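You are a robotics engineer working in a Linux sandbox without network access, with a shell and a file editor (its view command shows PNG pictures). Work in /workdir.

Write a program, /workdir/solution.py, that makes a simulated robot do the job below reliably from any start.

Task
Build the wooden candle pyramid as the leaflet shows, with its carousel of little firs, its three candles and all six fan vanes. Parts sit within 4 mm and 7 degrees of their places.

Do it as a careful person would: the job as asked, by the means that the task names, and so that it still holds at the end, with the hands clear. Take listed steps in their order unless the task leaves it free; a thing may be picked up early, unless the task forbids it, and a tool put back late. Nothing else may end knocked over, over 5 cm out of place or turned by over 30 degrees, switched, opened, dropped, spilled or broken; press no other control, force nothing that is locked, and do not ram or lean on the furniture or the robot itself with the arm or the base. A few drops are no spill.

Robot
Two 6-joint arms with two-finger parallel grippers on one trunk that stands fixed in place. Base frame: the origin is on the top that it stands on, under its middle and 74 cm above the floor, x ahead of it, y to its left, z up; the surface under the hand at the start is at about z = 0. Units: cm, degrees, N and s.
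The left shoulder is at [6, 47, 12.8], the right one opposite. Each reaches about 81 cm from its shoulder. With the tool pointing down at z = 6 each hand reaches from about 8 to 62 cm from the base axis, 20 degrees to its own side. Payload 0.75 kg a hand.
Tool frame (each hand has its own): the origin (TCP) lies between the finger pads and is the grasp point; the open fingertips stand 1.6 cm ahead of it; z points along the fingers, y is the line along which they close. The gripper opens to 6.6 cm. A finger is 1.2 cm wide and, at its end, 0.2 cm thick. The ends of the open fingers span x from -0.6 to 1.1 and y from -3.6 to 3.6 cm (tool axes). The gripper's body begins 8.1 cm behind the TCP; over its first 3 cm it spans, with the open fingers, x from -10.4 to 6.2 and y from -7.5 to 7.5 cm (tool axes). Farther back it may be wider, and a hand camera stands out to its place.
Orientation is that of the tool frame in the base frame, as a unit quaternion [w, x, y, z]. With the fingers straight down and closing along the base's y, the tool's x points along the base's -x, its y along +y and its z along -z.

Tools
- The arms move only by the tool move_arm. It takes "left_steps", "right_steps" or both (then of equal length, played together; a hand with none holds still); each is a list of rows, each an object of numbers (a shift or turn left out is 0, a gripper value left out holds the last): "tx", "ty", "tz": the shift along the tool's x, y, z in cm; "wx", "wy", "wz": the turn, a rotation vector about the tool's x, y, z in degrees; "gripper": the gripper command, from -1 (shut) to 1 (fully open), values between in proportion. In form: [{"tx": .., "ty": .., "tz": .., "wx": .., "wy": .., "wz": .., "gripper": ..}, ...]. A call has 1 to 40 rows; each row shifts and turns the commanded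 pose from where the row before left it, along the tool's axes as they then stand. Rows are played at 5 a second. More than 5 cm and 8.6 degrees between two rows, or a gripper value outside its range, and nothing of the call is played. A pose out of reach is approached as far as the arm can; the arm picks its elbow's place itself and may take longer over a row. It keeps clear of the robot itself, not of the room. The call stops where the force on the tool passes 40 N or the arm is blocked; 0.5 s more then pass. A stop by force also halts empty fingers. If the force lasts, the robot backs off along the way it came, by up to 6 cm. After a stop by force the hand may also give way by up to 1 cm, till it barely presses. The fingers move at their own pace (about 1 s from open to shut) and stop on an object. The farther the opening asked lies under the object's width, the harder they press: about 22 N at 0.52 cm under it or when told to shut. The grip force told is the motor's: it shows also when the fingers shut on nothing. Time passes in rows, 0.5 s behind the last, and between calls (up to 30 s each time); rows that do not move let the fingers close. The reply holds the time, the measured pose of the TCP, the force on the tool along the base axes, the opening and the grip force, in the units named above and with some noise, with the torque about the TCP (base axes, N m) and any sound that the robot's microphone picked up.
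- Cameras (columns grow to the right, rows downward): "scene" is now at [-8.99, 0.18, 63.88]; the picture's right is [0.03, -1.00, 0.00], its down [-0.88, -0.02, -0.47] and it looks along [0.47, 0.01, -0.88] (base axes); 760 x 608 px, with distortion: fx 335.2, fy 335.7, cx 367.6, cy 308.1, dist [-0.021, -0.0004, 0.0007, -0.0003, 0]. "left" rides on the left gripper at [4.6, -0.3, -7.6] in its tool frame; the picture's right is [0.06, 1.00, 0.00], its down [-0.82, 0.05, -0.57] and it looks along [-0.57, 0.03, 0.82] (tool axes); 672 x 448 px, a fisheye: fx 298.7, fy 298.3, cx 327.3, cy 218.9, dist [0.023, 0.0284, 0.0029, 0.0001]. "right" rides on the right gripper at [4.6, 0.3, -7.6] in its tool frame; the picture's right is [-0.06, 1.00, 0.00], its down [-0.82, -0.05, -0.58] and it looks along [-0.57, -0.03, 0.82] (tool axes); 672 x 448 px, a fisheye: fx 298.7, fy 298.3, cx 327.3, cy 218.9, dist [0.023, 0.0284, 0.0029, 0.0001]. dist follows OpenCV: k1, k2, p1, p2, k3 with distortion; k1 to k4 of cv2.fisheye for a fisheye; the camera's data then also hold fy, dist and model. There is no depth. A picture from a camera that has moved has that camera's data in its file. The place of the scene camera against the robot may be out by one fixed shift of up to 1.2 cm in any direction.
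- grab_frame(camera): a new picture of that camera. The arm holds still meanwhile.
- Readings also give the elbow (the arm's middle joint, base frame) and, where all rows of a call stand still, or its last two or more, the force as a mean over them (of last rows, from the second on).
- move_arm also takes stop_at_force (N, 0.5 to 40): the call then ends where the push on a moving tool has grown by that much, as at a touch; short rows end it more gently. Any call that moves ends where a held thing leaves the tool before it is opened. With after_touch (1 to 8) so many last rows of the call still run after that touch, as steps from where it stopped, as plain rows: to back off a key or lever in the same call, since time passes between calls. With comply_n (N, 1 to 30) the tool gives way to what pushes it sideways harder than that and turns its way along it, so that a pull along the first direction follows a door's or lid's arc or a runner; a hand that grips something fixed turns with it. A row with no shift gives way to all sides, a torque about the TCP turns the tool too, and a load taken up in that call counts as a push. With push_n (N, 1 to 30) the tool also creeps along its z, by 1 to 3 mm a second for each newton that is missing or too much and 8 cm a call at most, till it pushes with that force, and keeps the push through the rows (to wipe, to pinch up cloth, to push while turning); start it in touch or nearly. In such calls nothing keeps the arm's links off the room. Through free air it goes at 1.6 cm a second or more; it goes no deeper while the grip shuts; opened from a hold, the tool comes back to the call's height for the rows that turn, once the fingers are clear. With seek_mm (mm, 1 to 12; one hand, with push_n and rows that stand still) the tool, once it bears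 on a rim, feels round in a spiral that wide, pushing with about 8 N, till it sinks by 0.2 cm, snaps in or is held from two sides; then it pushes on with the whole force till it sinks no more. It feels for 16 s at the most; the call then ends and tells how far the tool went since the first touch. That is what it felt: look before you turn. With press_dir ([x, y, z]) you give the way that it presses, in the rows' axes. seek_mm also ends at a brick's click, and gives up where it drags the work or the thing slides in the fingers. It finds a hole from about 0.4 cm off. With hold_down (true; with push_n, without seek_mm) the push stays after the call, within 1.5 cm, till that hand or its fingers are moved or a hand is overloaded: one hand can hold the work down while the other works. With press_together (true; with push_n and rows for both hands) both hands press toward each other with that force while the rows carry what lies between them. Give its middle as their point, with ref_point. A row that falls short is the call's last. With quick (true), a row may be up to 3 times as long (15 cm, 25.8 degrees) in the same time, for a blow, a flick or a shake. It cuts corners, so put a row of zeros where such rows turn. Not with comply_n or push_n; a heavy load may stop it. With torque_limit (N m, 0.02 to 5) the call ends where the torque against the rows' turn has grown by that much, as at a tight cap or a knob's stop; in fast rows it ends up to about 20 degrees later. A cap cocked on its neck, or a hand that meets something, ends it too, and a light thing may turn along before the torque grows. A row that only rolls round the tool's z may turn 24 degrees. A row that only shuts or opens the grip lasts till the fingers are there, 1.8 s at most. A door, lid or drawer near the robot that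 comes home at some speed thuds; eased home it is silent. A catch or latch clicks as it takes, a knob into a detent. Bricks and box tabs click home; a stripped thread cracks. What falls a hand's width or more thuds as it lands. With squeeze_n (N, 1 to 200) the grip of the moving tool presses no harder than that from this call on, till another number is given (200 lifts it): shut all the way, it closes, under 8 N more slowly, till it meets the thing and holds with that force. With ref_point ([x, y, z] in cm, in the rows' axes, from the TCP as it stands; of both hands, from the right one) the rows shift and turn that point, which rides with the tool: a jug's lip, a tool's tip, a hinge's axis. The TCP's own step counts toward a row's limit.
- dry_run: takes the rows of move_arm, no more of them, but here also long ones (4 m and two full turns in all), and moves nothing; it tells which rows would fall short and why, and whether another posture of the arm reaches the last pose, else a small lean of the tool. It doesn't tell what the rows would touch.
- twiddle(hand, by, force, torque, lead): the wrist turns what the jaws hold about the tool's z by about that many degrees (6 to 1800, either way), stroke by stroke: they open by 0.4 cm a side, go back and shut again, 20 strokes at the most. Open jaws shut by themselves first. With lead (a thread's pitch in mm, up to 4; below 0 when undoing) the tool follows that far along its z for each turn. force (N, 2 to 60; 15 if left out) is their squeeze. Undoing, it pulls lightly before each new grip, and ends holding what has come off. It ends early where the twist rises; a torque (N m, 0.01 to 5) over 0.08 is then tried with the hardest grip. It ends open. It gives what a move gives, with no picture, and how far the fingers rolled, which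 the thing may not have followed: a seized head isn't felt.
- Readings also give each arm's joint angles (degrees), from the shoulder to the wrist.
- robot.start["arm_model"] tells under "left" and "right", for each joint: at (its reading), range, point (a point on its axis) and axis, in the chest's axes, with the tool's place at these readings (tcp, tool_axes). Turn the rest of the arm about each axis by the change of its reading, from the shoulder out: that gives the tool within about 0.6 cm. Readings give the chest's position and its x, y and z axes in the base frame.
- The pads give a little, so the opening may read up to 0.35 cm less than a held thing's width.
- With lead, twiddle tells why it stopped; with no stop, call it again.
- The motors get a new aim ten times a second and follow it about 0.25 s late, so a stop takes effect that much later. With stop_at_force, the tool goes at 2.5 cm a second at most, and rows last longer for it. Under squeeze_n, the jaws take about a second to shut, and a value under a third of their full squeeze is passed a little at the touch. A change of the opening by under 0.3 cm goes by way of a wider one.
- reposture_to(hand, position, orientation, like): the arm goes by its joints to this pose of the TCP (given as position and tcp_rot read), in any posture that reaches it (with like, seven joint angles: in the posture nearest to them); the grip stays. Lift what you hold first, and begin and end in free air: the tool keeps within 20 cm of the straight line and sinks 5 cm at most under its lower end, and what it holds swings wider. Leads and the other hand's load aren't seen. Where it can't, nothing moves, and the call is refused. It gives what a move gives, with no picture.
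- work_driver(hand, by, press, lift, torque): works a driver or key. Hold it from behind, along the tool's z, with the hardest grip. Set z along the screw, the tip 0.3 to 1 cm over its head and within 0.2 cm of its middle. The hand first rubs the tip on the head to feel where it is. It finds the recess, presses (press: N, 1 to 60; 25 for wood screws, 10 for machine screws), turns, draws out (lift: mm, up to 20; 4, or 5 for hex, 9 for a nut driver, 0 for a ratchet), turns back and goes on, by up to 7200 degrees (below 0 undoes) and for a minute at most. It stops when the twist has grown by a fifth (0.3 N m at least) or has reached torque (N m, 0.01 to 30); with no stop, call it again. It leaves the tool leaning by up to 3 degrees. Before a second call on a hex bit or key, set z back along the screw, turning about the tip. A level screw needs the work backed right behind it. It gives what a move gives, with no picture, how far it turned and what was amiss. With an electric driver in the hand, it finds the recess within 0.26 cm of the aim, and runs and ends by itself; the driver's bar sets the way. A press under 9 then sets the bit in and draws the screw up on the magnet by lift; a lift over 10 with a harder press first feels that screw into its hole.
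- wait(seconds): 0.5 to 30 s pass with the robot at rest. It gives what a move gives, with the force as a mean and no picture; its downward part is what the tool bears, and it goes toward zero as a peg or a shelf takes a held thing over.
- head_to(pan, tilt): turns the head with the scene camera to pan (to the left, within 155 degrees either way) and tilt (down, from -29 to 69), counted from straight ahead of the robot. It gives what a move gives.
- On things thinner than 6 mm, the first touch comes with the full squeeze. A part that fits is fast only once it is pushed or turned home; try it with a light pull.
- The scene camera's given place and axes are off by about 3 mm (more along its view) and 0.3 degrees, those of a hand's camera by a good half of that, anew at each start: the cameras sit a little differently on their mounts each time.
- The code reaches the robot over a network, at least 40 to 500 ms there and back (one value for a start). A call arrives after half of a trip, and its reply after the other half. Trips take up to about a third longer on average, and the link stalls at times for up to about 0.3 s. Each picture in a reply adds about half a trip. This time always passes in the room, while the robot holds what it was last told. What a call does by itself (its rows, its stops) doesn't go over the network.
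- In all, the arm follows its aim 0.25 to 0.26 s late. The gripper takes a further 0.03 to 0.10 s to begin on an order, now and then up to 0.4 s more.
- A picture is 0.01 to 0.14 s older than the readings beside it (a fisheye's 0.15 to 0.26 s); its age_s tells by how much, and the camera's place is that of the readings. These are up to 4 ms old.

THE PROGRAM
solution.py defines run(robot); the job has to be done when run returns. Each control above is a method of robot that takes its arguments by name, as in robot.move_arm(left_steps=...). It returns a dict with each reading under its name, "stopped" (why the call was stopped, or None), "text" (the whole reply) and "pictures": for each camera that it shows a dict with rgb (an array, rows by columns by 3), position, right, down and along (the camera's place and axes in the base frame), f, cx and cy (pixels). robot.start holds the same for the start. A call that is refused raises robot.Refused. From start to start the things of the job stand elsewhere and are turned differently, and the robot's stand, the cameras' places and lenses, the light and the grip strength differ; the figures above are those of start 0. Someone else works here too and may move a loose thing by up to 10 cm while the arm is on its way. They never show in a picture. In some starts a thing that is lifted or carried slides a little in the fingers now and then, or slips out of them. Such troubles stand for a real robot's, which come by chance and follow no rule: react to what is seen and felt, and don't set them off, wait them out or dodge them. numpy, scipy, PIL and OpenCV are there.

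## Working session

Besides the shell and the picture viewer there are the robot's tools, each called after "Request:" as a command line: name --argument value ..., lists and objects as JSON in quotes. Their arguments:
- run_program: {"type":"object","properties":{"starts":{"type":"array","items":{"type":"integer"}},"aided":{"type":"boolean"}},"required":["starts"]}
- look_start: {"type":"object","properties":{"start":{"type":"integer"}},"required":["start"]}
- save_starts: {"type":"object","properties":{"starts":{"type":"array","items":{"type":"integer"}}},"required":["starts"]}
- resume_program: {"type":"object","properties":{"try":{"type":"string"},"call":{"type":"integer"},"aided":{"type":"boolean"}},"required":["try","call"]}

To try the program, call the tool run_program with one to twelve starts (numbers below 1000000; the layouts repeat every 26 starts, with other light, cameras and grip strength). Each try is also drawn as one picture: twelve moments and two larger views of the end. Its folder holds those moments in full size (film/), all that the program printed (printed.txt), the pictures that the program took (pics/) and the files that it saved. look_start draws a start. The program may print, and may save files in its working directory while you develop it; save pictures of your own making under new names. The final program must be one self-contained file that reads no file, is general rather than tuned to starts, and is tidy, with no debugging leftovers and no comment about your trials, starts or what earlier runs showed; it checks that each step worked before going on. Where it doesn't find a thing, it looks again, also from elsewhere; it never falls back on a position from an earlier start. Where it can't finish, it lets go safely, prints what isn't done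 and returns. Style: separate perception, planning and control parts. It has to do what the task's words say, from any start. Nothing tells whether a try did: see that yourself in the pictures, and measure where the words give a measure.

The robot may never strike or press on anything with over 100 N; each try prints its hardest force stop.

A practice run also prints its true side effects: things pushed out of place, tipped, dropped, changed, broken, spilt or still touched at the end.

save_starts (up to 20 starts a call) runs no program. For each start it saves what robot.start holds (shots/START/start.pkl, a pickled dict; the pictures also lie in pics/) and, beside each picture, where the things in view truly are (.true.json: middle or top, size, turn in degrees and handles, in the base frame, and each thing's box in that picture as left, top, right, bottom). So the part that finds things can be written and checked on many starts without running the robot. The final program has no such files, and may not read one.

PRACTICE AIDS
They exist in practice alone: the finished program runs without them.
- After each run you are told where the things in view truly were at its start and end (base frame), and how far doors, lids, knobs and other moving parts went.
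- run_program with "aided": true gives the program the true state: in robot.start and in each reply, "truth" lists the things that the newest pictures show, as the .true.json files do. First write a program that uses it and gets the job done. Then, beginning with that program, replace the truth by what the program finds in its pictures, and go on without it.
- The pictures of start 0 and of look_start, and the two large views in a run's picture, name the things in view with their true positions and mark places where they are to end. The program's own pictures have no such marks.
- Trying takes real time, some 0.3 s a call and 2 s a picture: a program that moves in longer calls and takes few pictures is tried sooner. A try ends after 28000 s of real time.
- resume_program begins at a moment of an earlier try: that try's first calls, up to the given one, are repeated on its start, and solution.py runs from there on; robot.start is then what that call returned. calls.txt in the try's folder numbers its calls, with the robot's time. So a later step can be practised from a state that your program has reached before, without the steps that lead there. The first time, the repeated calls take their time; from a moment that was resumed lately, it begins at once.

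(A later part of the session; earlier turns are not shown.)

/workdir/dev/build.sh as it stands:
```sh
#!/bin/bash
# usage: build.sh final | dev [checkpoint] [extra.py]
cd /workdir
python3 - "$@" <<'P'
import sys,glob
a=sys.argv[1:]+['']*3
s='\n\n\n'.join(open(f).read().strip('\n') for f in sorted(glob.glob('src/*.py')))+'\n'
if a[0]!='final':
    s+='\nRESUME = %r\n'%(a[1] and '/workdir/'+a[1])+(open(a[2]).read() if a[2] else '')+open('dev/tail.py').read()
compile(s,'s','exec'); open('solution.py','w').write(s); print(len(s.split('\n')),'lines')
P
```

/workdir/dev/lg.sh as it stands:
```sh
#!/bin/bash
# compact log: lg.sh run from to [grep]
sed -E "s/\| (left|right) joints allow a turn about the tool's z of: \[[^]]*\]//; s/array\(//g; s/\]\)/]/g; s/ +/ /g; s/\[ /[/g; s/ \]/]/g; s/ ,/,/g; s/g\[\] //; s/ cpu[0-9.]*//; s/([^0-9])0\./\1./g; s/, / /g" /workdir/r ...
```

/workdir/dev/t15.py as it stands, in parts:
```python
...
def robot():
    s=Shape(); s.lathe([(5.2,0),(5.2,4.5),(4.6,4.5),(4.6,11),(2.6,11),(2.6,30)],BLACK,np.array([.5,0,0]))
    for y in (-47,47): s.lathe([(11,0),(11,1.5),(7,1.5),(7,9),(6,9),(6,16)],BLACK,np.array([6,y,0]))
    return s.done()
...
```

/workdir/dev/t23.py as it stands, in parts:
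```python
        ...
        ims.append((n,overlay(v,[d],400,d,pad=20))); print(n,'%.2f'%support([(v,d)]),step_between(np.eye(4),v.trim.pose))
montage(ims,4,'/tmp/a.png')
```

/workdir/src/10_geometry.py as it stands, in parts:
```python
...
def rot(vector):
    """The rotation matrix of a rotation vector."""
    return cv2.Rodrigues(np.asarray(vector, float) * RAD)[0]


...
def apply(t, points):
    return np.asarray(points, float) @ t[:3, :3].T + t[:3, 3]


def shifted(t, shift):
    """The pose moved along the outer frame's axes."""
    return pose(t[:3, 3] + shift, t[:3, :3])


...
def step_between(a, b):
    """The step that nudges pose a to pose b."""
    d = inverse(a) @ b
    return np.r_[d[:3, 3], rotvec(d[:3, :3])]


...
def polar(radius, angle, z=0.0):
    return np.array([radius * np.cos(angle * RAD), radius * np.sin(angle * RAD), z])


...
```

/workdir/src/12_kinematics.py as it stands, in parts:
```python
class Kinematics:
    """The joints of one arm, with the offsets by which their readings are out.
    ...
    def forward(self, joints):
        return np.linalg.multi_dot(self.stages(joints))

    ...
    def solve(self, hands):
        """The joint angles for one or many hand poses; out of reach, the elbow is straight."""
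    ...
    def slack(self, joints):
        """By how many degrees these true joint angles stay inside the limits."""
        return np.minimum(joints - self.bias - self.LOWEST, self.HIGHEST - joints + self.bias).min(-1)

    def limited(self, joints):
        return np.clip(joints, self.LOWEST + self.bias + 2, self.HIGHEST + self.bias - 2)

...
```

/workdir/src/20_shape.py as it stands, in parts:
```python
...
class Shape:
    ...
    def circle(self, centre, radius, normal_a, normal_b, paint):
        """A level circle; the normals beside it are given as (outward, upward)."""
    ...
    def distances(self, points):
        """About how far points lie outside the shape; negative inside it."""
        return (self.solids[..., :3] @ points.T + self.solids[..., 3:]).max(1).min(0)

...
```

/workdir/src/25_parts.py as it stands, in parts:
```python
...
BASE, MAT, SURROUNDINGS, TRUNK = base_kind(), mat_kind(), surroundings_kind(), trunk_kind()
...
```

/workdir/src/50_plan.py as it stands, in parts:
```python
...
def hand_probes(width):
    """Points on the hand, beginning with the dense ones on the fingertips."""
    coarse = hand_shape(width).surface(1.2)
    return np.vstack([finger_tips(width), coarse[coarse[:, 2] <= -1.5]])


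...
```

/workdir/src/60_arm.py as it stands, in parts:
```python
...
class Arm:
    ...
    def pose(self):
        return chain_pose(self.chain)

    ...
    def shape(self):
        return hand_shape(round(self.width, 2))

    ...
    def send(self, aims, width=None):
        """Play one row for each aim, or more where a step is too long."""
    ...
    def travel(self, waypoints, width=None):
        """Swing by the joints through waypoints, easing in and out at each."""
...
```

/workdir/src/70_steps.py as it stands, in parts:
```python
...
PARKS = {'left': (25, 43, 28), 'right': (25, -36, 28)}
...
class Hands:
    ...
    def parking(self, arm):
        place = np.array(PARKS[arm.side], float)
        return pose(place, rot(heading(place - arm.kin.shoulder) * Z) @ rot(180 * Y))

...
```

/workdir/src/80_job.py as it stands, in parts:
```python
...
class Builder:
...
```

```bash
cd /workdir/dev; ./lg.sh 011_start2 143 206 'plan|confirm|SETB|measure|g\[-1|review' | cut -c1-230; echo; ./lg.sh 011_start15 120 160 'plan|confirm|SETB|measure|g\[-1|review' | cut -c1-230
```

```text
[143 276s] measure ['fir@[38.36 9.03 3.78] tilt.1 yaw-135 .61' 'disc@[36.41 6.42 3.48] tilt3.4 yaw-66 .81'] trims [[-.01 -.01 -.01 .12 .1 -.03] [. . .02 .09 -.09 -.24]] TRUE [38.8 9.1 6.5] tilt1 yaw30.0 z[3.8 9.2] est[38.36 9.04 6
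[147 280s] measure ['fir@[38.13 9.12 3.86] tilt.2 yaw-130 .67'] trims [[.04 -.02 .17 .09 -.15 -.02] [-.02 .06 .02 .03 -.19 -.22]] TRUE [38.5 9.2 6.6] tilt0 yaw35.0 z[3.9 9.3] est[38.12 9.12 6.56]
[147 280s] plan fir@[18.74 42.85 .] tilt.1 yaw0 left w2.45 cost 1.93 to [33.24 6.42 3.88] q [[20. 6. 139. -25. 67. 157.] [-67. 29. 97. 49. 36. -82.]]
[150 292s] measure ['fir@[18.58 42.8 -.] tilt.1 yaw0 .80'] trims [[-.08 .01 -.08 .01 -.05 -.01]] TRUE [19.0 42.9 2.7] tilt0 yaw-9.0 z[.0 5.4] est[18.57 42.8 2.7]
[150 292s] measure ['fir@[18.58 42.82 -.01] tilt.2 yaw0 .80'] trims [[-.07 . -.08 -. -.04 -.]] TRUE [19.0 42.9 2.7] tilt0 yaw-9.0 z[.0 5.4] est[18.58 42.82 2.69]
[150 292s] confirm True fir@[18.58 42.82 -.01] tilt.2 yaw0 moved .17
[150 292s] plan fir@[18.58 42.82 -.01] tilt.2 yaw0 left w2.45 cost 1.61 to [33.24 6.42 3.88] q [[20. 6. 140. -25. 67. 157.] [-67. 29. 97. 49. 36. -82.]]
[155 298s] mv l n1 g[-1.0] F[-.3 .9 1.9] w.00 gf23.5 at [19.66 44.25 4.38]
[157 302s] SETBACK the fingers missed the fir | l n5 F[-.6 -.5 -2.8] w3.59 gf.1 
[161 309s] measure ['fir@[18.9 42.2 -.01] tilt.1 yaw0 .40'] trims [[-. . -. -. -.01 -.]] TRUE [19.1 41.7 2.3] tilt25 yaw-7.0 z[-.8 5.4] est[18.91 42.19 2.69]
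[161 309s] measure ['fir@[18.95 42.92 .12] tilt35.6 yaw0 .54'] trims [[-. -. . . -. .]] TRUE [19.1 41.7 2.3] tilt25 yaw-7.0 z[-.8 5.4] est[18.68 41.37 2.31]
[161 309s] confirm True fir@[18.95 42.92 .12] tilt35.6 yaw0 moved 1.50
[161 309s] review [] []
[161 309s] plan fir@[18.95 42.92 .12] tilt35.6 yaw0 left w2.45 cost 1.84 to [33.24 6.42 3.88] q [[-20. -1. 138. -2. 61. 105.] [-67. 29. 97. 49. 36. -82.]]
[163 316s] measure ['fir@[18.71 43.07 .1] tilt34.4 yaw5 .48'] trims [[-.03 -.1 -.4 .19 .28 -.1]] TRUE [19.2 41.5 2.3] tilt27 yaw-7.0 z[-.8 5.4] est[18.57 41.55 2.33]
[163 316s] measure ['fir@[18.63 43.08 .08] tilt31.7 yaw7 .55'] trims [[-.01 -.15 -.45 .41 .58 -.22]] TRUE [19.2 41.5 2.3] tilt27 yaw-7.0 z[-.8 5.4] est[18.56 41.66 2.38]
[163 316s] confirm True fir@[18.63 43.08 .08] tilt31.7 yaw7 moved .32
[163 316s] plan fir@[18.63 43.08 .08] tilt31.7 yaw7 left w2.45 cost 1.47 to [33.24 6.42 3.88] q [[-13. -2. 139. -6. 61. 108.] [-67. 29. 97. 49. 36. -82.]]
[168 324s] mv l n1 g[-1.0] F[.3 -.3 1.1] w.00 gf25.8 at [19.48 41.93 4.96]
[170 327s] SETBACK the fingers missed the fir | l n4 F[-1.0 .3 -2.8] w3.59 gf.1 
[173 333s] measure ['fir@[17.56 40.64 .26] tilt31.8 yaw-6 .58'] trims [[-.01 -.01 -. .05 -.04 .03]] TRUE [17.3 38.6 1.0] tilt103 yaw-22.0 z[-1.4 3.3] est[17.12 39.29 2.55]
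[173 333s] measure ['fir@[17.46 41.18 1.56] tilt103.3 yaw-11 .78'] trims [[-. -. . . -. .]] TRUE [17.3 38.6 1.0] tilt103 yaw-22.0 z[-1.4 3.3] est[17.07 38.58 .94]
[173 333s] confirm True fir@[17.46 41.18 1.56] tilt103.3 yaw-11 moved 3.71
[173 333s] review [] []
[173 333s] plan fir@[17.46 41.18 1.56] tilt103.3 yaw-11 left w2.45 cost 1.98 to [33.24 6.42 3.88] q [[-64. 7. 137. 20. 65. 21.] [-80. 47. 86. 76. 76. -132.]]
[175 338s] measure ['fir@[17.42 41.29 1.56] tilt102.9 yaw-11 .85'] trims [[.03 .01 -.06 -. .11 .]] TRUE [17.3 38.6 1.0] tilt103 yaw-22.0 z[-1.4 3.3] est[17.02 38.69 .95]
[175 338s] measure ['fir@[17.41 41.3 1.55] tilt102.7 yaw-11 .85'] trims [[.04 . -.07 . .08 .]] TRUE [17.3 38.6 1.0] tilt103 yaw-22.0 z[-1.4 3.3] est[17.01 38.7 .96]
[175 338s] confirm True fir@[17.41 41.3 1.55] tilt102.7 yaw-11 moved .13
[175 338s] plan fir@[17.41 41.3 1.55] tilt102.7 yaw-11 left w2.45 cost 1.60 to [33.24 6.42 3.88] q [[-63. 7. 138. 20. 65. 22.] [-80. 47. 86. 76. 76. -132.]]
[180 344s] mv l n1 g[-1.0] F[-.5 -.6 1.1] w.00 gf21.0 at [17.04 36.64 5.39]
[182 348s] SETBACK the fingers missed the fir | l n5 F[.1 1.3 -3.1] w3.59 gf.2 
[185 353s] review [] []
[185 353s] plan fir@[17.41 41.3 1.55] tilt102.7 yaw-11 left w2.45 cost 3.45 to [33.24 6.42 3.88] q [[-69. 19. 132. 22. 73. 15.] [-76. 38. 93. 70. 59. -121.]]
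[187 358s] measure ['fir@[17.39 41.32 1.55] tilt103.1 yaw-11 .77'] trims [[.05 . -.05 . -.06 .]] TRUE [17.3 38.6 1.0] tilt103 yaw-22.0 z[-1.4 3.3] est[17. 38.72 .94]
[187 358s] measure ['fir@[17.39 41.32 1.55] tilt103.2 yaw-11 .77'] trims [[.04 . -.04 . -.01 .]] TRUE [17.3 38.6 1.0] tilt103 yaw-22.0 z[-1.4 3.3] est[17. 38.72 .93]
[187 358s] confirm True fir@[17.39 41.32 1.55] tilt103.2 yaw-11 moved .04
[187 358s] plan fir@[17.39 41.32 1.55] tilt103.2 yaw-11 left w2.45 cost 3.20 to [33.24 6.42 3.88] q [[-69. 19. 132. 22. 73. 14.] [-76. 38. 93. 70. 59. -121.]]
[192 364s] mv l n1 g[-1.0] F[-.8 -.6 3.0] w.00 gf26.0 at [17.1 37.47 3.32]
[194 367s] SETBACK the fingers missed the fir | l n4 F[.4 .6 -3.2] w3.59 gf.0 
[197 372s] review [] []
[197 372s] plan fir@[17.39 41.32 1.55] tilt103.2 yaw-11 left w2.45 cost 4.17 to [33.24 6.42 3.88] q [[-70. 23. 131. 23. 77. -167.] [-76. 41. 84. 58. 65. 64.]]
[199 378s] measure ['fir@[17.05 41.55 1.55] tilt102.7 yaw-7 .57'] trims [[-.01 -.03 -.02 .01 -.13 .01]] TRUE [17.1 38.7 1.0] tilt103 yaw-26.0 z[-1.3 3.3] est[16.83 38.92 .95]
[199 378s] measure ['fir@[17.02 41.53 1.55] tilt102.4 yaw-7 .59'] trims [[-.02 -. -.01 -. -.11 .01]] TRUE [17.1 38.7 1.0] tilt103 yaw-26.0 z[-1.3 3.3] est[16.8 38.9 .97]
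[199 378s] confirm True fir@[17.02 41.53 1.55] tilt102.4 yaw-7 moved .27
[199 378s] plan fir@[17.02 41.53 1.55] tilt102.4 yaw-7 left w2.45 cost 3.58 to [33.24 6.42 3.88] q [[-68. 22. 130. 22. 77. -168.] [-76. 41. 84. 58. 65. 64.]]
[203 384s] mv l n1 g[-1.0] F[.2 -.8 2.0] w.00 gf26.1 at [16.92 37.55 3.59]
[205 387s] SETBACK the fingers missed the fir | l n4 F[.2 .3 -3.2] w3.59 gf.0 

[122 266s] measure ['fir@[31.54 7.64 3.87] tilt.1 yaw-51 .80'] trims [[.06 -.07 .06 .19 -.08 .01] [.06 -.02 -.06 -.11 -.06 -.04]] TRUE [31.5 7.7 6.6] tilt0 yaw56.0 z[3.9 9.3] est[31.54 7.64 6.57]
[122 266s] plan fir@[24.16 43.88 -.] tilt.1 yaw0 left w2.45 cost 1.75 to [36.17 10.71 3.9] q [[28. 7. 139. -38. 61. 145.] [-39. 26. 100. -50. 36. 85.]]
[125 277s] measure ['fir@[24.11 44.05 -.] tilt.1 yaw-0 .78'] trims [[-.05 . -.03 .03 -.02 -.02]] TRUE [24.2 44.1 2.7] tilt0 yaw-152.0 z[.0 5.4] est[24.11 44.05 2.7]
[125 277s] measure ['fir@[24.12 44.07 -.] tilt.2 yaw-0 .77'] trims [[-.03 . -.04 .01 -. -.01]] TRUE [24.2 44.1 2.7] tilt0 yaw-152.0 z[.0 5.4] est[24.11 44.07 2.7]
[125 277s] confirm True fir@[24.12 44.07 -.] tilt.2 yaw-0 moved .20
[125 277s] plan fir@[24.12 44.07 -.] tilt.2 yaw-0 left w2.45 cost 1.31 to [36.17 10.71 3.9] q [[29. 7. 139. -38. 61. 146.] [-39. 26. 100. -50. 36. 85.]]
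[129 284s] mv l n1 g[-1.0] F[1.0 2.3 1.3] w1.68 gf29.6 at [24.11 45.38 3.89]
[131 287s] SETBACK the fingers missed the fir | l n4 F[.4 -.7 -2.9] w3.58 gf.1 
[135 294s] review [] []
[135 294s] plan fir@[24.12 44.07 -.] tilt.2 yaw-0 left w2.45 cost 2.19 to [36.17 10.71 3.9] q [[-50. 3. 143. 43. 57. -142.] [-39. 26. 100. -50. 36. 85.]]
[137 301s] measure ['fir@[24.03 43.78 -.01] tilt.2 yaw0 .82'] trims [[-.08 .01 -.05 .05 -.01 -.04]] TRUE [24.1 44.0 2.7] tilt0 yaw-151.0 z[.0 5.4] est[24.04 43.77 2.69]
[137 301s] measure ['fir@[24.02 43.76 -.01] tilt.3 yaw0 .83'] trims [[-.05 -. -.06 .01 . -.01]] TRUE [24.1 44.0 2.7] tilt0 yaw-151.0 z[.0 5.4] est[24.03 43.75 2.69]
[137 301s] confirm True fir@[24.02 43.76 -.01] tilt.3 yaw0 moved .33
[137 301s] plan fir@[24.02 43.76 -.01] tilt.3 yaw0 left w2.45 cost 1.56 to [36.17 10.71 3.9] q [[-51. 3. 143. 43. 58. -142.] [-39. 26. 100. -50. 36. 85.]]
[141 307s] mv l n1 g[-1.0] F[-.4 -3.3 3.1] w1.67 gf30.1 at [23.33 42.54 3.86]
[143 310s] SETBACK the fingers missed the fir | l n4 F[.7 .8 -3.3] w3.58 gf.2 
[146 316s] review [] []
[146 316s] plan fir@[24.02 43.76 -.01] tilt.3 yaw0 left w2.45 cost 2.14 to [36.17 10.71 3.9] q [[-14. 17. 121. 3. 72. 4.] [-37. 38. 78. -33. 67. -76.]]
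[148 320s] measure ['fir@[23.98 43.91 -.01] tilt.6 yaw0 .56'] trims [[-. -.01 -.01 -.04 -.1 -.03]] TRUE [24.1 44.1 2.7] tilt0 yaw-151.0 z[.0 5.4] est[24.01 43.9 2.69]
[148 320s] measure ['fir@[23.97 43.92 -.01] tilt.7 yaw0 .56'] trims [[-.01 -. .01 -.02 -.05 -.01]] TRUE [24.1 44.1 2.7] tilt0 yaw-151.0 z[.0 5.4] est[24.01 43.91 2.69]
[148 320s] confirm True fir@[23.97 43.92 -.01] tilt.7 yaw0 moved .17
[148 320s] plan fir@[23.97 43.92 -.01] tilt.7 yaw0 left w2.45 cost 1.82 to [36.17 10.71 3.9] q [[-14. 18. 121. 3. 72. 5.] [-37. 38. 78. -33. 67. -76.]]
[151 327s] mv l n1 g[-1.0] F[-.4 -1.6 1.5] w2.33 gf30.2 at [24.81 43.64 2.43]
[153 328s] measure ['fir@[24.07 43.94 1.57] tilt2.7 yaw-0 .47'] trims [[. . . . . -.]] TRUE [24.1 44.1 4.2] tilt1 yaw-151.0 z[1.5 6.9] est[23.95 43.98 4.26]
[157 337s] measure ['fir@[36.27 10.78 5.79] tilt.8 yaw54 .49' 'disc@[34.75 7.81 3.44] tilt.2 yaw64 .80'] trims [[-.01 .02 -.01 -.05 -.43 -.11] [.09 -.02 .08 .16 -.26 -.05]] TRUE [36.3 10.9 8.4] tilt3 yaw-97.0 z[5.6 11.2] est[36.25
```

```bash
cd /workdir/dev; ./lg.sh 011_start2 148 155 'mv|miss' | cut -c1-200; echo; ./lg.sh 011_start2 186 192 'mv|miss' | cut -c1-200; echo; ./lg.sh 011_start15 123 129 'mv|miss' | cut -c1-200; cat ../src/12_kinematics.py
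```

```text
[148 287s] mv r n18 F[2.7 1.4 3.1] w6.59 gf.1 at [24.95 -36.08 27.98]
[148 287s] miss [.05 .08 .02] dq [1.15 .15 -.16 -1.14 -.02 1.42]
[149 292s] mv l n21 g[.65] F[3.0 .5 -2.0] w5.44 gf.0 at [20.16 44.88 5.81]
[149 292s] miss [.04 .49 .05] dq [.31 .04 -.6 1.19 .27 -.78]
[151 294s] mv l n2 g[.08] F[3.2 .8 -1.2] w3.53 gf.1 | left hand out of reach approached as far as the arm can: row 1 (row 1: the arm would meet the robot's body; short by 1.2 cm and 2.0 degrees) left 
[151 294s] miss [-.39 -.15 -.89] dq [-.97 .48 1.4 .42 -2.57 -.81]
[152 295s] mv l n2 g[.08] F[-.3 1.0 1.5] w3.53 gf.0 at [19.93 44.94 5.32]
[152 295s] miss [-.21 -.15 -.25] dq [-.6 .35 .37 .18 -.47 -.82]
[153 296s] mv l n5 F[.9 .9 1.5] w3.53 gf.1 | left hand out of reach approached as far as the arm can: row 2 (row 2: the arm would meet the robot's body; short by .4 cm and .0 degrees) left joints allo
[153 296s] miss [-.84 -1.11 -1.76] dq [-2.65 2.41 2.92 -1.57 -5. .34]
[154 297s] mv l n4 F[-.4 1.3 1.5] w3.53 gf.1 | left hand out of reach approached as far as the arm can: row 1 (row 1: the arm would meet the robot's body; short by .6 cm and .0 degrees) left joints al
[154 297s] miss [-.83 -1.1 -1.75] dq [-2.63 2.42 2.89 -1.56 -4.97 .34]
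[155 298s] mv l n1 g[-1.0] F[-.3 .9 1.9] w.00 gf23.5 at [19.66 44.25 4.38]

[186 358s] mv l n17 g[.65] F[1.0 -1.9 .9] w5.50 gf.0 at [17. 35.94 4.52]
[186 358s] miss [-.43 -.11 -.03] dq [-.88 -.03 .08 -.71 .1 -.29]
[188 360s] mv l n3 g[.08] F[1.1 -.3 1.7] w5.50 gf.0 | left hand out of reach approached as far as the arm can: row 1 (row 1: the arm would meet the robot's body; short by .3 cm and 1.0 degrees) left j
[188 360s] miss [-.27 .51 -.66] dq [-.13 .87 1.21 -.09 -1.43 -.82]
[189 361s] mv l n2 g[.08] F[1.4 -.3 1.8] w3.59 gf.1 | left hand out of reach approached as far as the arm can: row 1 (row 1: the arm would meet the robot's body; short by .7 cm and .0 degrees) left jo
[189 361s] miss [-.25 .47 -.65] dq [-.09 .85 1.14 -.1 -1.43 -.59]
[190 362s] mv l n5 F[-.8 -.8 2.4] w3.59 gf.1 | left hand out of reach approached as far as the arm can: row 3 (row 3: the arm would meet the robot's body; short by 1.0 cm and .0 degrees) left joints a
[190 362s] miss [-.12 1.47 -1.55] dq [1.28 2. 2.95 .88 -4.22 -1.48]
[191 363s] mv l n4 F[.2 -1.7 1.1] w3.59 gf.0 | left hand out of reach approached as far as the arm can: row 1 (row 1: the arm would meet the robot's body; short by .5 cm and .0 degrees) left joints al
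[191 363s] miss [-.12 1.46 -1.55] dq [1.27 2.02 2.93 .87 -4.21 -1.48]
[192 364s] mv l n1 g[-1.0] F[-.8 -.6 3.0] w.00 gf26.0 at [17.1 37.47 3.32]

[123 274s] mv r n19 F[2.3 2.6 1.4] w3.22 gf.1 at [25.02 -36.29 27.71]
[123 274s] miss [-.02 .29 .29] dq [2.04 .62 -1.04 -1.49 .86 2.28]
[124 277s] mv l n15 g[.65] F[1.0 .4 3.3] w5.50 gf.1 at [24.34 46.43 6.06]
[124 277s] miss [-.18 .35 -.2] dq [.22 .07 -.1 1.16 -.34 -.44]
[126 281s] mv l n3 g[.08] F[.5 .7 .4] w3.60 gf.0 at [24.11 46.31 5.01]
[126 281s] miss [-.01 .05 .05] dq [.44 -.2 .15 -.22 .06 -.17]
[127 282s] mv l n4 F[1.6 2.3 .5] w3.60 gf.0 | left hand out of reach approached as far as the arm can: row 2 (row 2: the arm would meet the robot's body; short by .6 cm and .0 degrees) left joints all
[127 282s] miss [-.02 -.89 -1.24] dq [-2.08 1.76 1.81 -2.44 -3.91 1.24]
[128 283s] mv l n3 F[.3 1.9 -.7] w3.60 gf.0 | left hand out of reach approached as far as the arm can: row 1 (row 1: the arm would meet the robot's body; short by .6 cm and .0 degrees) left joints all
[128 283s] miss [.02 -.86 -1.19] dq [-2.06 1.74 1.68 -2.39 -3.78 1.16]
[129 284s] mv l n1 g[-1.0] F[1.0 2.3 1.3] w1.68 gf29.6 at [24.11 45.38 3.89]


class Kinematics:
    """The joints of one arm, with the offsets by which their readings are out.

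    Joint angles here are: azimuth, upper arm from upright, elbow bend, forearm roll,
    wrist bend, hand roll. "Read" poses are what the motors tell; "true" poses are
    where the hand really is.
    """

    AXES = (Z, Y, Y, Z, Y, Z)
    OFFSET_SPREAD = (1.5, 0.3, 0.5, 3.0, 3.0, 3.0)
    LOWEST = np.array([-170, -60, 12, -110, 14, -168])
    HIGHEST = np.array([170, 76, 152, 110, 121, 168])

    def __init__(self, model, chest):
        points = np.array(model['point'], float)
        self.shoulder = np.asarray(chest, float) + points[1]
        self.upper = np.linalg.norm(points[3] - points[1])
        self.fore = np.linalg.norm(points[5] - points[3])
        self.hand = np.linalg.norm(model['tcp'] - points[5])
        self.offsets = [Link(np.eye(4), np.r_[[0.005] * 3, 0.01 + spread * axis])
                        for axis, spread in zip(self.AXES, self.OFFSET_SPREAD)]
        self.foot = Link(np.eye(4), (0.3, 0.3, 0.3, 0.01, 0.01, 0.01))
        self.bias = np.zeros(6)

    def adopt_offsets(self):
        """Take over the fitted offsets for the conversions between read and true."""
        self.bias = np.array([rotvec(link.pose[:3, :3]) @ axis
                              for link, axis in zip(self.offsets, self.AXES)])
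        for link, axis, angle in zip(self.offsets, self.AXES, self.bias):
            link.pose = turn(axis * angle)

    def stages(self, joints):
        places = (self.shoulder, 0 * Z, self.upper * Z, self.fore * Z, 0 * Z, self.hand * Z)
        return [pose(place, rot(axis * angle))
                for place, axis, angle in zip(places, self.AXES, joints)]

    def forward(self, joints):
        return np.linalg.multi_dot(self.stages(joints))

    def chain(self, joints):
        """Links from the room to the true hand at these joint readings."""
        return [self.foot] + [link for stage, offset in zip(self.stages(joints), self.offsets)
                              for link in (Link(stage), offset)]

    def solve(self, hands):
        """The joint angles for one or many hand poses; out of reach, the elbow is straight."""
        wrist = hands[..., :3, 3] - self.hand * hands[..., :3, 2] - self.shoulder
        span = np.linalg.norm(wrist, axis=-1)
        azimuth, lean = np.arctan2(wrist[..., 1], wrist[..., 0]), np.arccos(wrist[..., 2] / span)
        first, second = (np.arccos(np.clip((a * a + span ** 2 - b * b) / (2 * a * span), -1, 1))
                         for a, b in ((self.upper, self.fore), (self.fore, self.upper)))
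        across = np.stack([-np.sin(azimuth), np.cos(azimuth), 0 * azimuth], -1)
        slope = (lean + second)[..., None]
        along = np.sin(slope) * np.cross(across, Z) + np.cos(slope) * Z
        rest = np.stack([np.cross(across, along), across, along], -2) @ hands[..., :3, :3]
        return np.stack([azimuth, lean - first, first + second,
                         np.arctan2(rest[..., 1, 2], rest[..., 0, 2]),
                         np.arccos(np.clip(rest[..., 2, 2], -1, 1)),
                         np.arctan2(rest[..., 2, 1], -rest[..., 2, 0])], -1) / RAD

    def slack(self, joints):
        """By how many degrees these true joint angles stay inside the limits."""
        return np.minimum(joints - self.bias - self.LOWEST, self.HIGHEST - joints + self.bias).min(-1)

    def limited(self, joints):
        return np.clip(joints, self.LOWEST + self.bias + 2, self.HIGHEST + self.bias - 2)

    def strain(self, hands):
        """A cost for awkward hand poses, infinite for those out of reach."""
        joints = self.solve(hands)
        slack = self.slack(joints)
        cost = (np.clip(1 - slack / 22, 0, 1) ** 2 + 0.3 * (joints[..., 3] / 90) ** 2
                + 0.2 * (joints[..., 5] / 170) ** 2)
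        return np.where(slack > 0, cost, np.inf)
```

```bash
cd /workdir/runs; grep -h "out of reach" 01[01]_*/log.txt 00[5-9]_*/log.txt | sed -E "s/(left|right) joints allow a turn about the tool's z of: \[[^]]*\]//; s/.*mv (.) n[0-9]+.*\(row [0-9]+: /\1 /" | cut -c1-150 | head -70; grep -c "out of reach" 01[01]_*/log.txt; grep -l dry_run /workdir/dev/*.py /workdir/dev/*/*.py 2>/dev/null
```

```text
l the arm would meet the robot's body; short by 0.1 cm and 3.0 degrees)  at [19.31 35.57  3.49]
l the arm would meet the robot's body; short by 0.1 cm and 3.0 degrees)  stops so far: 1, the hardest at 52 N at [19.59 41.51  3.59]
r the arm would meet the robot's body; short by 0.7 cm and 0.0 degrees)  at [  8.06 -35.25   2.68]
r the arm would meet the robot's body; short by 0.5 cm and 0.0 degrees)  at [  8.05 -35.26   2.67]
l the arm would meet the robot's body; short by 0.5 cm and 0.0 degrees)  at [19.49 38.35  6.08]
l the arm would meet the robot's body; short by 0.5 cm and 0.0 degrees)  at [19.08 38.03  5.56]
l the arm would meet the robot's body; short by 0.8 cm and 0.0 degrees)  at [18.24 37.8   4.64]
l the arm would meet the robot's body; short by 0.6 cm and 0.0 degrees)  at [18.22 37.8   4.63]
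l the arm would meet the robot's body; short by 0.5 cm and 4.0 degrees)  at [16.88 35.55  5.89]
l the arm would meet the robot's body; short by 0.8 cm and 0.0 degrees)  at [16.46 35.68  4.36]
l the arm would meet the robot's body; short by 0.6 cm and 0.0 degrees)  at [16.39 35.72  4.18]
l the arm would meet the robot's body; short by 0.6 cm and 0.0 degrees)  at [24.13 45.41  3.94]
l the arm would meet the robot's body; short by 0.6 cm and 0.0 degrees)  at [24.09 45.38  3.89]
l the arm would meet the robot's body; short by 0.5 cm and 0.0 degrees)  at [23.35 42.43  3.95]
l the arm would meet the robot's body; short by 0.7 cm and 0.0 degrees)  at [23.36 42.44  3.93]
l the arm would meet the robot's body; short by 1.2 cm and 2.0 degrees)  at [20.11 44.95  5.96]
l the arm would meet the robot's body; short by 0.4 cm and 0.0 degrees)  at [19.64 44.31  4.46]
l the arm would meet the robot's body; short by 0.6 cm and 0.0 degrees)  at [19.63 44.3   4.45]
l the arm would meet the robot's body; short by 0.8 cm and 4.0 degrees)  at [20.11 41.68  6.08]
l the arm would meet the robot's body; short by 0.8 cm and 0.0 degrees)  at [19.55 41.96  5.03]
l the arm would meet the robot's body; short by 0.7 cm and 0.0 degrees)  at [19.53 41.96  5.01]
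l the arm would meet the robot's body; short by 0.5 cm and 1.0 degrees)  at [17.06 36.58  5.41]
l the arm would meet the robot's body; short by 0.5 cm and 0.0 degrees)  at [17.06 36.59  5.4 ]
l the arm would meet the robot's body; short by 0.8 cm and 1.0 degrees)  at [17.05 36.6   5.4 ]
l the arm would meet the robot's body; short by 0.6 cm and 0.0 degrees)  at [17.04 36.61  5.39]
l the arm would meet the robot's body; short by 0.3 cm and 1.0 degrees)  at [16.94 36.04  4.42]
l the arm would meet the robot's body; short by 0.7 cm and 0.0 degrees)  at [16.92 36.07  4.41]
l the arm would meet the robot's body; short by 1.0 cm and 0.0 degrees)  at [17.11 37.25  3.27]
l the arm would meet the robot's body; short by 0.5 cm and 0.0 degrees)  at [17.11 37.26  3.27]
l the arm would meet the robot's body; short by 0.6 cm and 0.0 degrees)  at [16.89 37.51  3.58]
l the arm would meet the robot's body; short by 0.6 cm and 0.0 degrees)  at [16.89 37.52  3.57]
l the arm would meet the robot's body; short by 1.0 cm and 0.0 degrees)  at [20.77 45.43  3.66]
l the arm would meet the robot's body; short by 0.4 cm and 0.0 degrees)  at [20.76 45.42  3.65]
l joint 6 at its end (1 is at the shoulder); short by 0.3 cm and 4.0 degrees)  at [28.81  6.74 22.47]
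l joint 6 at its end (1 is at the shoulder); short by 0.5 cm and 4.0 degrees)  at [28.79  6.76 22.49]
l joint 6 at its end (1 is at the shoulder); short by 0.5 cm and 4.0 degrees)  at [28.78  6.77 22.5 ]
l joint 6 at its end (1 is at the shoulder); short by 0.5 cm and 4.0 degrees)  at [28.56  6.68 22.53]
l joint 6 at its end (1 is at the shoulder); short by 0.7 cm and 5.0 degrees)  at [28.56  6.69 22.53]
l joint 6 at its end (1 is at the shoulder); short by 0.6 cm and 5.0 degrees)  at [28.58  6.68 22.54]
l joint 6 at its end (1 is at the shoulder); short by 0.7 cm and 5.0 degrees)  at [28.72  6.63 22.55]
l joint 6 at its end (1 is at the shoulder); short by 0.7 cm and 4.0 degrees)  at [28.74  6.64 22.56]
l joint 6 at its end (1 is at the shoulder); short by 0.7 cm and 4.0 degrees)  at [28.78  6.66 22.53]
l joint 6 at its end (1 is at the shoulder); short by 0.4 cm and 5.0 degrees)  at [28.81  6.59 22.42]
l joint 6 at its end (1 is at the shoulder); short by 0.4 cm and 4.0 degrees)  at [28.81  6.67 22.33]
l joint 6 at its end (1 is at the shoulder); short by 0.4 cm and 4.0 degrees)  at [28.82  6.74 22.35]
l joint 6 at its end (1 is at the shoulder); short by 0.6 cm and 4.0 degrees)  at [28.83  6.88 22.37]
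l joint 6 at its end (1 is at the shoulder); short by 0.6 cm and 4.0 degrees)  at [28.84  6.89 22.36]
l joint 6 at its end (1 is at the shoulder); short by 0.7 cm and 4.0 degrees)  at [28.86  6.9  22.36]
l joint 6 at its end (1 is at the shoulder); short by 0.8 cm and 4.0 degrees)  at [28.86  6.95 22.39]
l joint 6 at its end (1 is at the shoulder); short by 0.7 cm and 4.0 degrees)  at [28.86  6.96 22.39]
l joint 6 at its end (1 is at the shoulder); short by 0.7 cm and 4.0 degrees)  at [28.87  7.03 22.26]
l joint 6 at its end (1 is at the shoulder); short by 0.8 cm and 5.0 degrees)  at [28.91  7.05 22.25]
l joint 6 at its end (1 is at the shoulder); short by 0.8 cm and 5.0 degrees)  at [28.91  7.07 22.17]
l joint 6 at its end (1 is at the shoulder); short by 0.8 cm and 5.0 degrees)  at [28.88  7.11 22.19]
l joint 6 at its end (1 is at the shoulder); short by 0.8 cm and 4.0 degrees)  at [28.86  7.19 22.2 ]
l joint 6 at its end (1 is at the shoulder); short by 0.8 cm and 4.0 degrees)  at [29.    7.27 22.17]
l joint 6 at its end (1 is at the shoulder); short by 0.8 cm and 4.0 degrees)  at [29.    7.28 22.19]
l joint 6 at its end (1 is at the shoulder); short by 0.9 cm and 4.0 degrees)  at [29.03  7.36 22.1 ]
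l joint 6 at its end (1 is at the shoulder); short by 0.8 cm and 4.0 degrees)  at [29.12  7.47 22.15]
l joint 6 at its end (1 is at the shoulder); short by 0.8 cm and 4.0 degrees)  at [29.12  7.48 22.15]
l joint 6 at its end (1 is at the shoulder); short by 0.8 cm and 4.0 degrees)  at [29.29  7.62 22.04]
l joint 6 at its end (1 is at the shoulder); short by 0.8 cm and 4.0 degrees)  at [29.29  7.63 22.05]
l joint 6 at its end (1 is at the shoulder); short by 0.9 cm and 4.0 degrees)  at [29.26  7.66 22.09]
l joint 6 at its end (1 is at the shoulder); short by 0.8 cm and 4.0 degrees)  at [29.17  7.74 22.16]
l joint 6 at its end (1 is at the shoulder); short by 0.6 cm and 4.0 degrees)  at [29.23  7.81 22.1 ]
l joint 6 at its end (1 is at the shoulder); short by 0.6 cm and 4.0 degrees)  at [29.27  7.84 22.1 ]
[427 734s] SETBACK does not go in | l n9  g[] F[3.0, -7.4, 0.9] w0.37 gf29.4  | left hand out of reach, approached as far as the arm can: row 1 (row 1
l joint 6 at its end (1 is at the shoulder); short by 0.4 cm and 2.0 degrees)  at [38.85  8.23 22.1 ]
l joint 6 at its end (1 is at the shoulder); short by 1.2 cm and 5.0 degrees)  at [38.85  8.23 22.11]
l joint 6 at its end (1 is at the shoulder); short by 1.2 cm and 5.0 degrees)  at [38.85  8.21 22.12]
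010_start0/log.txt:0
010_start11/log.txt:0
010_start12/log.txt:0
010_start14/log.txt:2
010_start3/log.txt:2
010_start7/log.txt:0
010_start8/log.txt:0
010_start9/log.txt:0
011_start1/log.txt:7
011_start10/log.txt:0
011_start13/log.txt:0
011_start15/log.txt:4
011_start2/log.txt:16
011_start4/log.txt:0
011_start5/log.txt:0
011_start6/log.txt:2
/workdir/dev/ex1.py
/workdir/dev/ex4.py
```

```bash
cd /workdir; cat > dev/x_dry.py <<'P'
def run(robot):
    import pickle
    B = Builder(robot); rng = np.random.default_rng(1); out = []
    for arm in B.arms:
        raised = shifted(arm.pose, max(PARKS[arm.side][2] - arm.pose[2, 3], 0) * Z)
        arm.travel([arm.kin.limited(arm.kin.solve(hand)) for hand in (raised, B.hands.parking(arm))])
    arm = B.arms[0]
    for width in (6.6, 2.0):
      arm.send([arm.aim], width)
      n = 0
      while n < (500 if width > 3 else 150):
        which = rng.random() < 0.65
        centre = arm.kin.shoulder * (1, 1, 0) if which else 0 * Z
        az = rng.uniform(-120, 20) if which else rng.uniform(0, 100)
        z = rng.choice([1.7, 2.5, 4, 6, 10])
        R = rot(rng.uniform(0, 360) * Z) @ rot(rng.uniform(0, 60) * Y) @ rot(180 * Y) @ rot(rng.uniform(0, 360) * Z)
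        hands = [pose(centre + polar(r, az, z), R) for r in np.arange(28, 5, -0.75)]
        ok = [arm.kin.slack(arm.kin.solve(h)) > 0 for h in hands]
        if not ok[0]: continue
        hands = hands[:ok.index(False)] if False in ok else hands
        if len(hands) < 12: continue
        rows, aim = [], arm.aim
        for h in [arm.kin.forward(q) for q in np.linspace(arm.joints, arm.kin.solve(hands[0]), 7)[1:-1]] + hands:
            st = step_between(aim, h); aim = h
            rows.append(dict(zip(('tx', 'ty', 'tz', 'wx', 'wy', 'wz'), st.round(5).tolist())))
        try: r = robot.dry_run(left_steps=rows)
        except robot.Refused as e:
            print(e); n += 1; continue
        n += 1
        out.append((width, which, hands, r['text']))
    pickle.dump((out, arm.kin.shoulder), open('dry.pkl', 'wb'))
    for o in out[:3]: print(o[3][:500])
P
dev/build.sh dev "" dev/x_dry.py
```

```text
2660 lines
```

Request:
run_program --starts '[2]' --aided true

```text
start 2: the program ran to its end; ended at 66 s after 654 calls; force stops 0; side effects: none; picture: runs/012_start2/film.png
truly, at the start (base frame, cm): pyramid base middle [36.7, 6.2, 1.8], turned -90.0 degrees; spindle middle [34.3, -13.2, 9.4], turned -95.0 degrees; carousel disc middle [22.4, -22.1, 1.4], turned -177.0 degrees; three-armed yoke middle [48.3, -25.8, 1.4], turned -86.0 degrees; fan hub middle [42.9, -11.7, 2.4], turned -68.0 degrees; little fir middle [19.0, 42.9, 2.7], turned -9.0 degrees; pillar middle [18.3, -11.6, 7.4], turned -95.0 degrees; pyramid candle middle [39.1, 21.6, 3.9], turned -90.0 degrees; little fir middle [18.4, 34.4, 2.7], turned 166.0 degrees; pillar middle [23.5, -12.0, 7.4], turned -95.0 degrees; pyramid candle middle [44.4, 21.7, 3.9],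 turned -90.0 degrees; little fir middle [16.7, 17.6, 2.7], turned -55.0 degrees; pillar middle [28.8, -12.5, 7.4], turned -95.0 degrees; pyramid candle middle [49.7, 21.7, 3.9], turned -90.0 degrees; fan vane middle [15.5, 5.9, 0.7], turned -141.0 degrees; fan vane middle [29.8, 35.4, 2.6], turned 90.0 degrees
truly, at the end (base frame, cm): pyramid base middle [36.7, 6.2, 1.8], turned -90.0 degrees; spindle middle [34.3, -13.2, 9.4], turned -95.0 degrees; carousel disc middle [22.4, -22.1, 1.4], turned -177.0 degrees; three-armed yoke middle [48.3, -25.8, 1.4], turned -86.0 degrees; fan hub middle [42.9, -11.7, 2.4], turned -68.0 degrees; little fir middle [19.0, 42.9, 2.7], turned -9.0 degrees; pillar middle [18.3, -11.6, 7.4], turned -95.0 degrees; pyramid candle middle [39.1, 21.6, 3.9], turned -90.0 degrees; little fir middle [18.4, 34.4, 2.7], turned 166.0 degrees; pillar middle [23.5, -12.0, 7.4], turned -95.0 degrees; pyramid candle middle [44.4, 21.7, 3.9], turned -90.0 degrees; little fir middle [16.7, 17.6, 2.7], turned -55.0 degrees; pillar middle [28.8, -12.5, 7.4], turned -95.0 degrees; pyramid candle middle [49.7, 21.7, 3.9], turned -90.0 degrees; fan vane middle [15.5, 5.9, 0.7], turned -141.0 degrees; fan vane middle [29.8, 35.4, 2.6], turned 90.0 degrees
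left hand would fall short: row 30, 31, 32, 33, 34, 35, 36 (row 30: the arm would meet the robot's body; short by 1.0 cm and 0.0 degrees; no clear posture reaches the last pose from here)
left hand would fall short: row 23, 24, 25, 26, 27, 28, 29, 30 (row 23: the arm would meet the robot's body; short by 0.9 cm and 0.0 degrees; no clear posture reaches the last pose from here)
left hand would fall short: row 26, 27, 28, 29, 30, 31, 32, 33, 34, 35 (row 26: the arm would meet the robot's body; short by 0.7 cm and 0.0 degrees; no clear posture reaches the last pose from here)
calls 654 t 52.8
```

```bash
cd /workdir/dev; cat > t40.py <<'P'
from load import *
import re,collections
out,sh=pickle.load(open('/workdir/runs/012_start2/dry.pkl','rb'))
st=pickle.load(open('/workdir/shots/2/start.pkl','rb')); kin=Kinematics(st['arm_model']['left'],st['chest position'])
D=[];c=collections.Counter()
for w,which,hands,t in out:
    m=re.search(r'\(row (\d+): ([^;]*);',t)
    c[which,m and m.group(2)]+=1
    if not m: D.append((w,which,hands[-1],None))
    elif 'body' in m.group(2) and int(m.group(1))>6: k=int(m.group(1))-6; D.append((w,which,hands[k-1],hands[k]))
if __name__=='__main__':
  print(c,kin.hand,sh)
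  for which in (True,False):
   for w in (6.6,2.0):
    rows=[]
    for ww,wh,a,b in D:
        if ww==w and wh==which and b is not None:
            P=hand_probes(w); d=TRUNK.shape.distances(apply(b,P)); i=d.argmin(); rows.append((d[i],*P[i],*apply(b,P[i]),*kin.solve(b)))
    rows=np.array(sorted(rows)); print(which,w,len(rows),np.percentile(rows[:,0],[0,5,25,50,75,95,100])); print(rows[::len(rows)//12])
P
python3 t40.py
```

```text
Counter({(True, "the arm would meet the robot's body"): 407, (False, "the arm would meet the robot's body"): 203, (False, None): 29, (True, None): 11}) 19.97424591818174 [ 6.   46.98 12.8 ]
True 6.6 306 [-2.44 -1.01  0.56  1.65  2.57  3.47  4.51]
[[  -2.44  -10.47   -2.7   -10.52    9.14   48.16   12.91   49.81  -23.1   148.53  -34.98   55.49 -155.57]
 [  -0.67  -10.4    -1.35  -10.2    11.56   47.18   11.01    5.23    7.97  143.28  -38.31   64.69 -132.19]
 [   0.23    1.15    4.11    0.2    14.97   41.58    1.33  -29.53    1.01  140.32  -13.7    60.22    0.23]
 [   0.56    0.87    3.47    1.62    6.22   40.14   10.86 -133.05   -6.08  133.11   14.4    91.35  -84.44]
 [   1.04    6.2     0.     -8.1     5.17   39.74   10.55  -93.57  -10.63  146.55   -7.28   53.41   12.06]
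 [   1.34  -10.4     2.7   -10.2     7.3    39.85   12.38 -110.67   -7.92  143.57    2.39   46.56 -148.44]
 [   1.6     0.87   -3.3     1.62   16.59   45.12    2.8     0.68    8.15  131.67  -14.07   74.28  146.67]
 [   2.02    2.9     6.2    -5.7    16.48   53.45    2.94   41.93    4.12  144.86  -41.33   56.41   43.7 ]
 [   2.26    2.      6.2    -3.8     7.59   38.33   10.26 -103.89    4.71  135.28   17.13   72.45  -85.95]
 [   2.54   -2.52    6.46   -5.      6.25   38.39   12.79  -60.26   -2.82  136.49  -21.77   74.34  -93.58]
 [   2.8    -0.45   -3.71    0.7    18.17   50.36    4.     -3.84   -7.37  138.42   11.54   58.43  101.12]
 [   3.1     1.77   -5.56   -3.02   15.54   45.25   10.34    0.14   -5.6   134.31  -11.98   70.94   92.3 ]
 [   3.93   -9.21   -2.03   -9.82   16.51   56.12    4.78   32.17   20.11  134.37  -34.35   78.84  -86.05]]
True 2.0 100 [-2.01 -0.96  0.24  1.08  2.27  3.19  4.06]
[[  -2.01    2.6     7.5    -8.1     5.61   43.39   13.97 -121.88  -15.51  146.39   37.22   87.21 -135.52]
 [  -0.64   -8.5    -2.7    -9.6     6.41   42.16   15.27  -91.79  -13.65  143.42    6.76   63.57  155.89]
 [  -0.34    2.9     3.9    -5.7    11.24   45.61   13.17  -55.3    -4.58  144.46   30.92   92.53 -117.6 ]
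 [   0.15    6.2    -1.8    -8.1    11.77   47.38   14.64   20.93  -24.57  144.61   -9.81   66.61   21.64]
 [   0.43    2.6    -7.5    -8.1     8.38   41.27   13.48  -74.6   -13.2   142.54   -1.51   62.14   79.21]
 [   0.79    6.2    -1.8    -8.1     5.02   39.92    9.72  -98.55  -21.21  150.61    6.32   44.11    4.25]
 [   1.03    6.2     1.8    -8.1     6.34   40.16   13.81  -74.96  -27.26  145.22    3.92   60.77  -37.63]
 [   1.41    0.57   -1.      1.62   16.68   44.26    2.61  -16.48   -8.66  140.27    3.82   64.85    8.55]
 [   1.76    2.      3.9    -3.8    13.6    46.9    14.28   -7.2   -27.75  137.52    4.99   77.81  -70.47]
 [   2.23    2.      3.9    -3.8    14.01   47.51   14.13   17.43  -30.21  138.33   -0.56   76.52  -86.14]
 [   2.63   -0.12    1.      1.62   15.51   47.04    8.61  -12.28    7.08  126.17    8.09   97.08  153.06]
 [   2.88    6.2     1.8   -10.      4.01   37.75   10.88  -93.35  -12.77  147.63   10.68   41.85  -48.97]
 [   3.6     2.6     7.5    -8.1    15.9    44.63    8.73   12.59   13.15  139.67  -43.61   61.85  -20.6 ]]
False 6.6 157 [-2.9  -2.53 -2.21 -1.85 -1.26 -0.53  0.36]
[[  -2.9    -2.6     7.5   -10.6     1.97   -0.77    7.9   -93.19   48.98   66.64   33.5    83.45  145.37]
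 [  -2.47    2.     -6.2    -3.8     2.31    0.59    9.12  -89.46   31.42   84.71    8.77   58.28  -38.11]
 [  -2.38    6.2     1.2    -8.1    -0.79    0.17   14.38  -92.06   30.49   85.65   -2.77   62.64 -142.87]
 [  -2.21    5.69    0.26  -10.     -1.35   -0.13   18.64  -96.74   29.74   80.14   17.14   66.04 -135.36]
 [  -2.07   -4.99   -2.7   -12.6    -2.99    0.16   20.62  -99.82   29.94   80.51   20.54   71.72    3.36]
 [  -1.97    2.15   -6.46   -5.     -0.03    0.15   14.83  -91.69   27.76   81.52    1.29   71.55  -61.88]
 [  -1.85    1.01   -3.37    0.93    3.23   -0.84    6.37  -69.28   44.69   86.81  -62.84   71.52    6.36]
 [  -1.71  -10.4     0.67  -10.2    -1.89    1.12   18.75  -92.77   18.93  106.91    2.32   29.71   35.9 ]
 [  -1.53   -2.52   -6.46   -5.      1.83    2.9     7.18  -84.9    38.75   81.61   -4.88   65.99   22.71]
 [  -1.26   -7.56    2.7   -12.6    -2.      1.56   18.68  -90.75   30.11   86.2    -0.43   63.16   86.2 ]
 [  -0.88  -11.      2.7   -12.8    -1.71    1.66   14.86 -112.2    29.04  102.25   40.64   78.69  -34.07]
 [  -0.67    2.6     7.5    -8.1     1.02    4.34    3.46 -106.95   35.77  106.45   60.37   64.71   91.99]
 [   0.36   -0.12   -3.47    1.62   -1.45    5.07    2.36 -122.53   43.54   85.46   53.76   85.65  -61.26]]
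False 2.0 41 [-3.11 -2.59 -2.36 -1.73 -1.13 -0.67 -0.61]
[[  -3.11    6.2    -1.8   -10.      1.56   -0.82    8.7   -93.41   44.84   73.03   24.59   74.41  -99.83]
 [  -2.55   -2.6     7.5    -8.1     1.55    0.61    9.45 -102.5    32.61   92.01    4.35   61.12   30.54]
 [  -2.45    6.2     1.8    -8.1     1.6     1.73    8.68  -87.38   40.93   79.94   -4.13   78.29 -134.47]
 [  -2.38    0.      7.5    -8.1     2.29    0.97    9.18  -80.92   41.18   85.29  -29.17   82.27  146.43]
 [  -2.2   -10.4    -2.7   -10.2    -0.64   -0.53   14.99  -85.55   54.12   51.55   -1.08   95.48   94.89]
 [  -1.86   -2.6    -6.     -8.97   -0.08    0.67   13.86  -91.66   34.66   79.64   10.34   60.14   13.85]
 [  -1.75    2.6     7.5   -10.6    -0.85    0.1    13.75  -98.27   31.48   85.97    0.04   79.91  109.42]
 [  -1.61    0.87   -1.      1.62    3.67    0.99    2.02  -72.72   36.62   98.13  -60.56   55.31  -58.59]
 [  -1.56   -0.12   -1.17    1.62    3.45    0.58    6.06  -70.05   44.71   80.55  -56.22   78.23   38.72]
 [  -1.33    6.2     1.8    -8.1     2.29    2.54    9.29 -104.54   34.16   92.64   20.33   67.38  117.82]
 [  -1.13   -2.6     7.5    -8.1     0.25    0.96   15.99 -107.19   24.24   97.27   19.98   51.44   17.94]
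 [  -0.97   -0.12    1.17    1.62    3.59    2.03    5.47  -73.38   25.85  116.    -90.98   46.07  147.42]
 [  -0.89    0.87    1.17    1.62    4.49    0.72    2.8   -78.48   33.61   90.88  -37.39   48.53  -69.86]
 [  -0.62    2.     -3.9    -3.8     1.5     3.73    8.96  -93.17   20.79  107.04   -8.56   35.25 -100.73]]
```

```bash
cd /workdir/dev; cat > t41.py <<'P'
from t40 import *
pts=[];tips=[]
for w,which,hands,t in out:
    m=re.search(r'\(row (\d+): ([^;]*);',t); k=int(m.group(1))-6 if m else len(hands)
    if which:
        for h in hands[max(k-4,0):max(k,0)]: pts.append(apply(h,hand_probes(w)))
pts=np.vstack(pts)-(6,47,0); ims=[]
for z0,z1 in((0,2),(2,4),(4,6),(6,8),(8,9.5),(9.5,11),(11,14),(14,18)):
    im=np.full((400,400,3),255,np.uint8); p=pts[(pts[:,2]>z0)&(pts[:,2]<z1)]; px=(p[:,:2]*(12,-12)+(170,170)).astype(int); px=px[((px>=0)&(px<400)).all(1)]; im[px[:,1],px[:,0]]=0
    for r in(5,10,15): cv2.circle(im,(170,170),12*r,(0,0,255))
    cv2.putText(im,f'{z0}-{z1}',(5,20),0,.6,(255,0,0)); ims.append(im)
cv2.imwrite('/tmp/a.png',np.vstack([np.hstack(ims[:4]),np.hstack(ims[4:])]))
P
python3 t41.py
```

```text
(no output)
```

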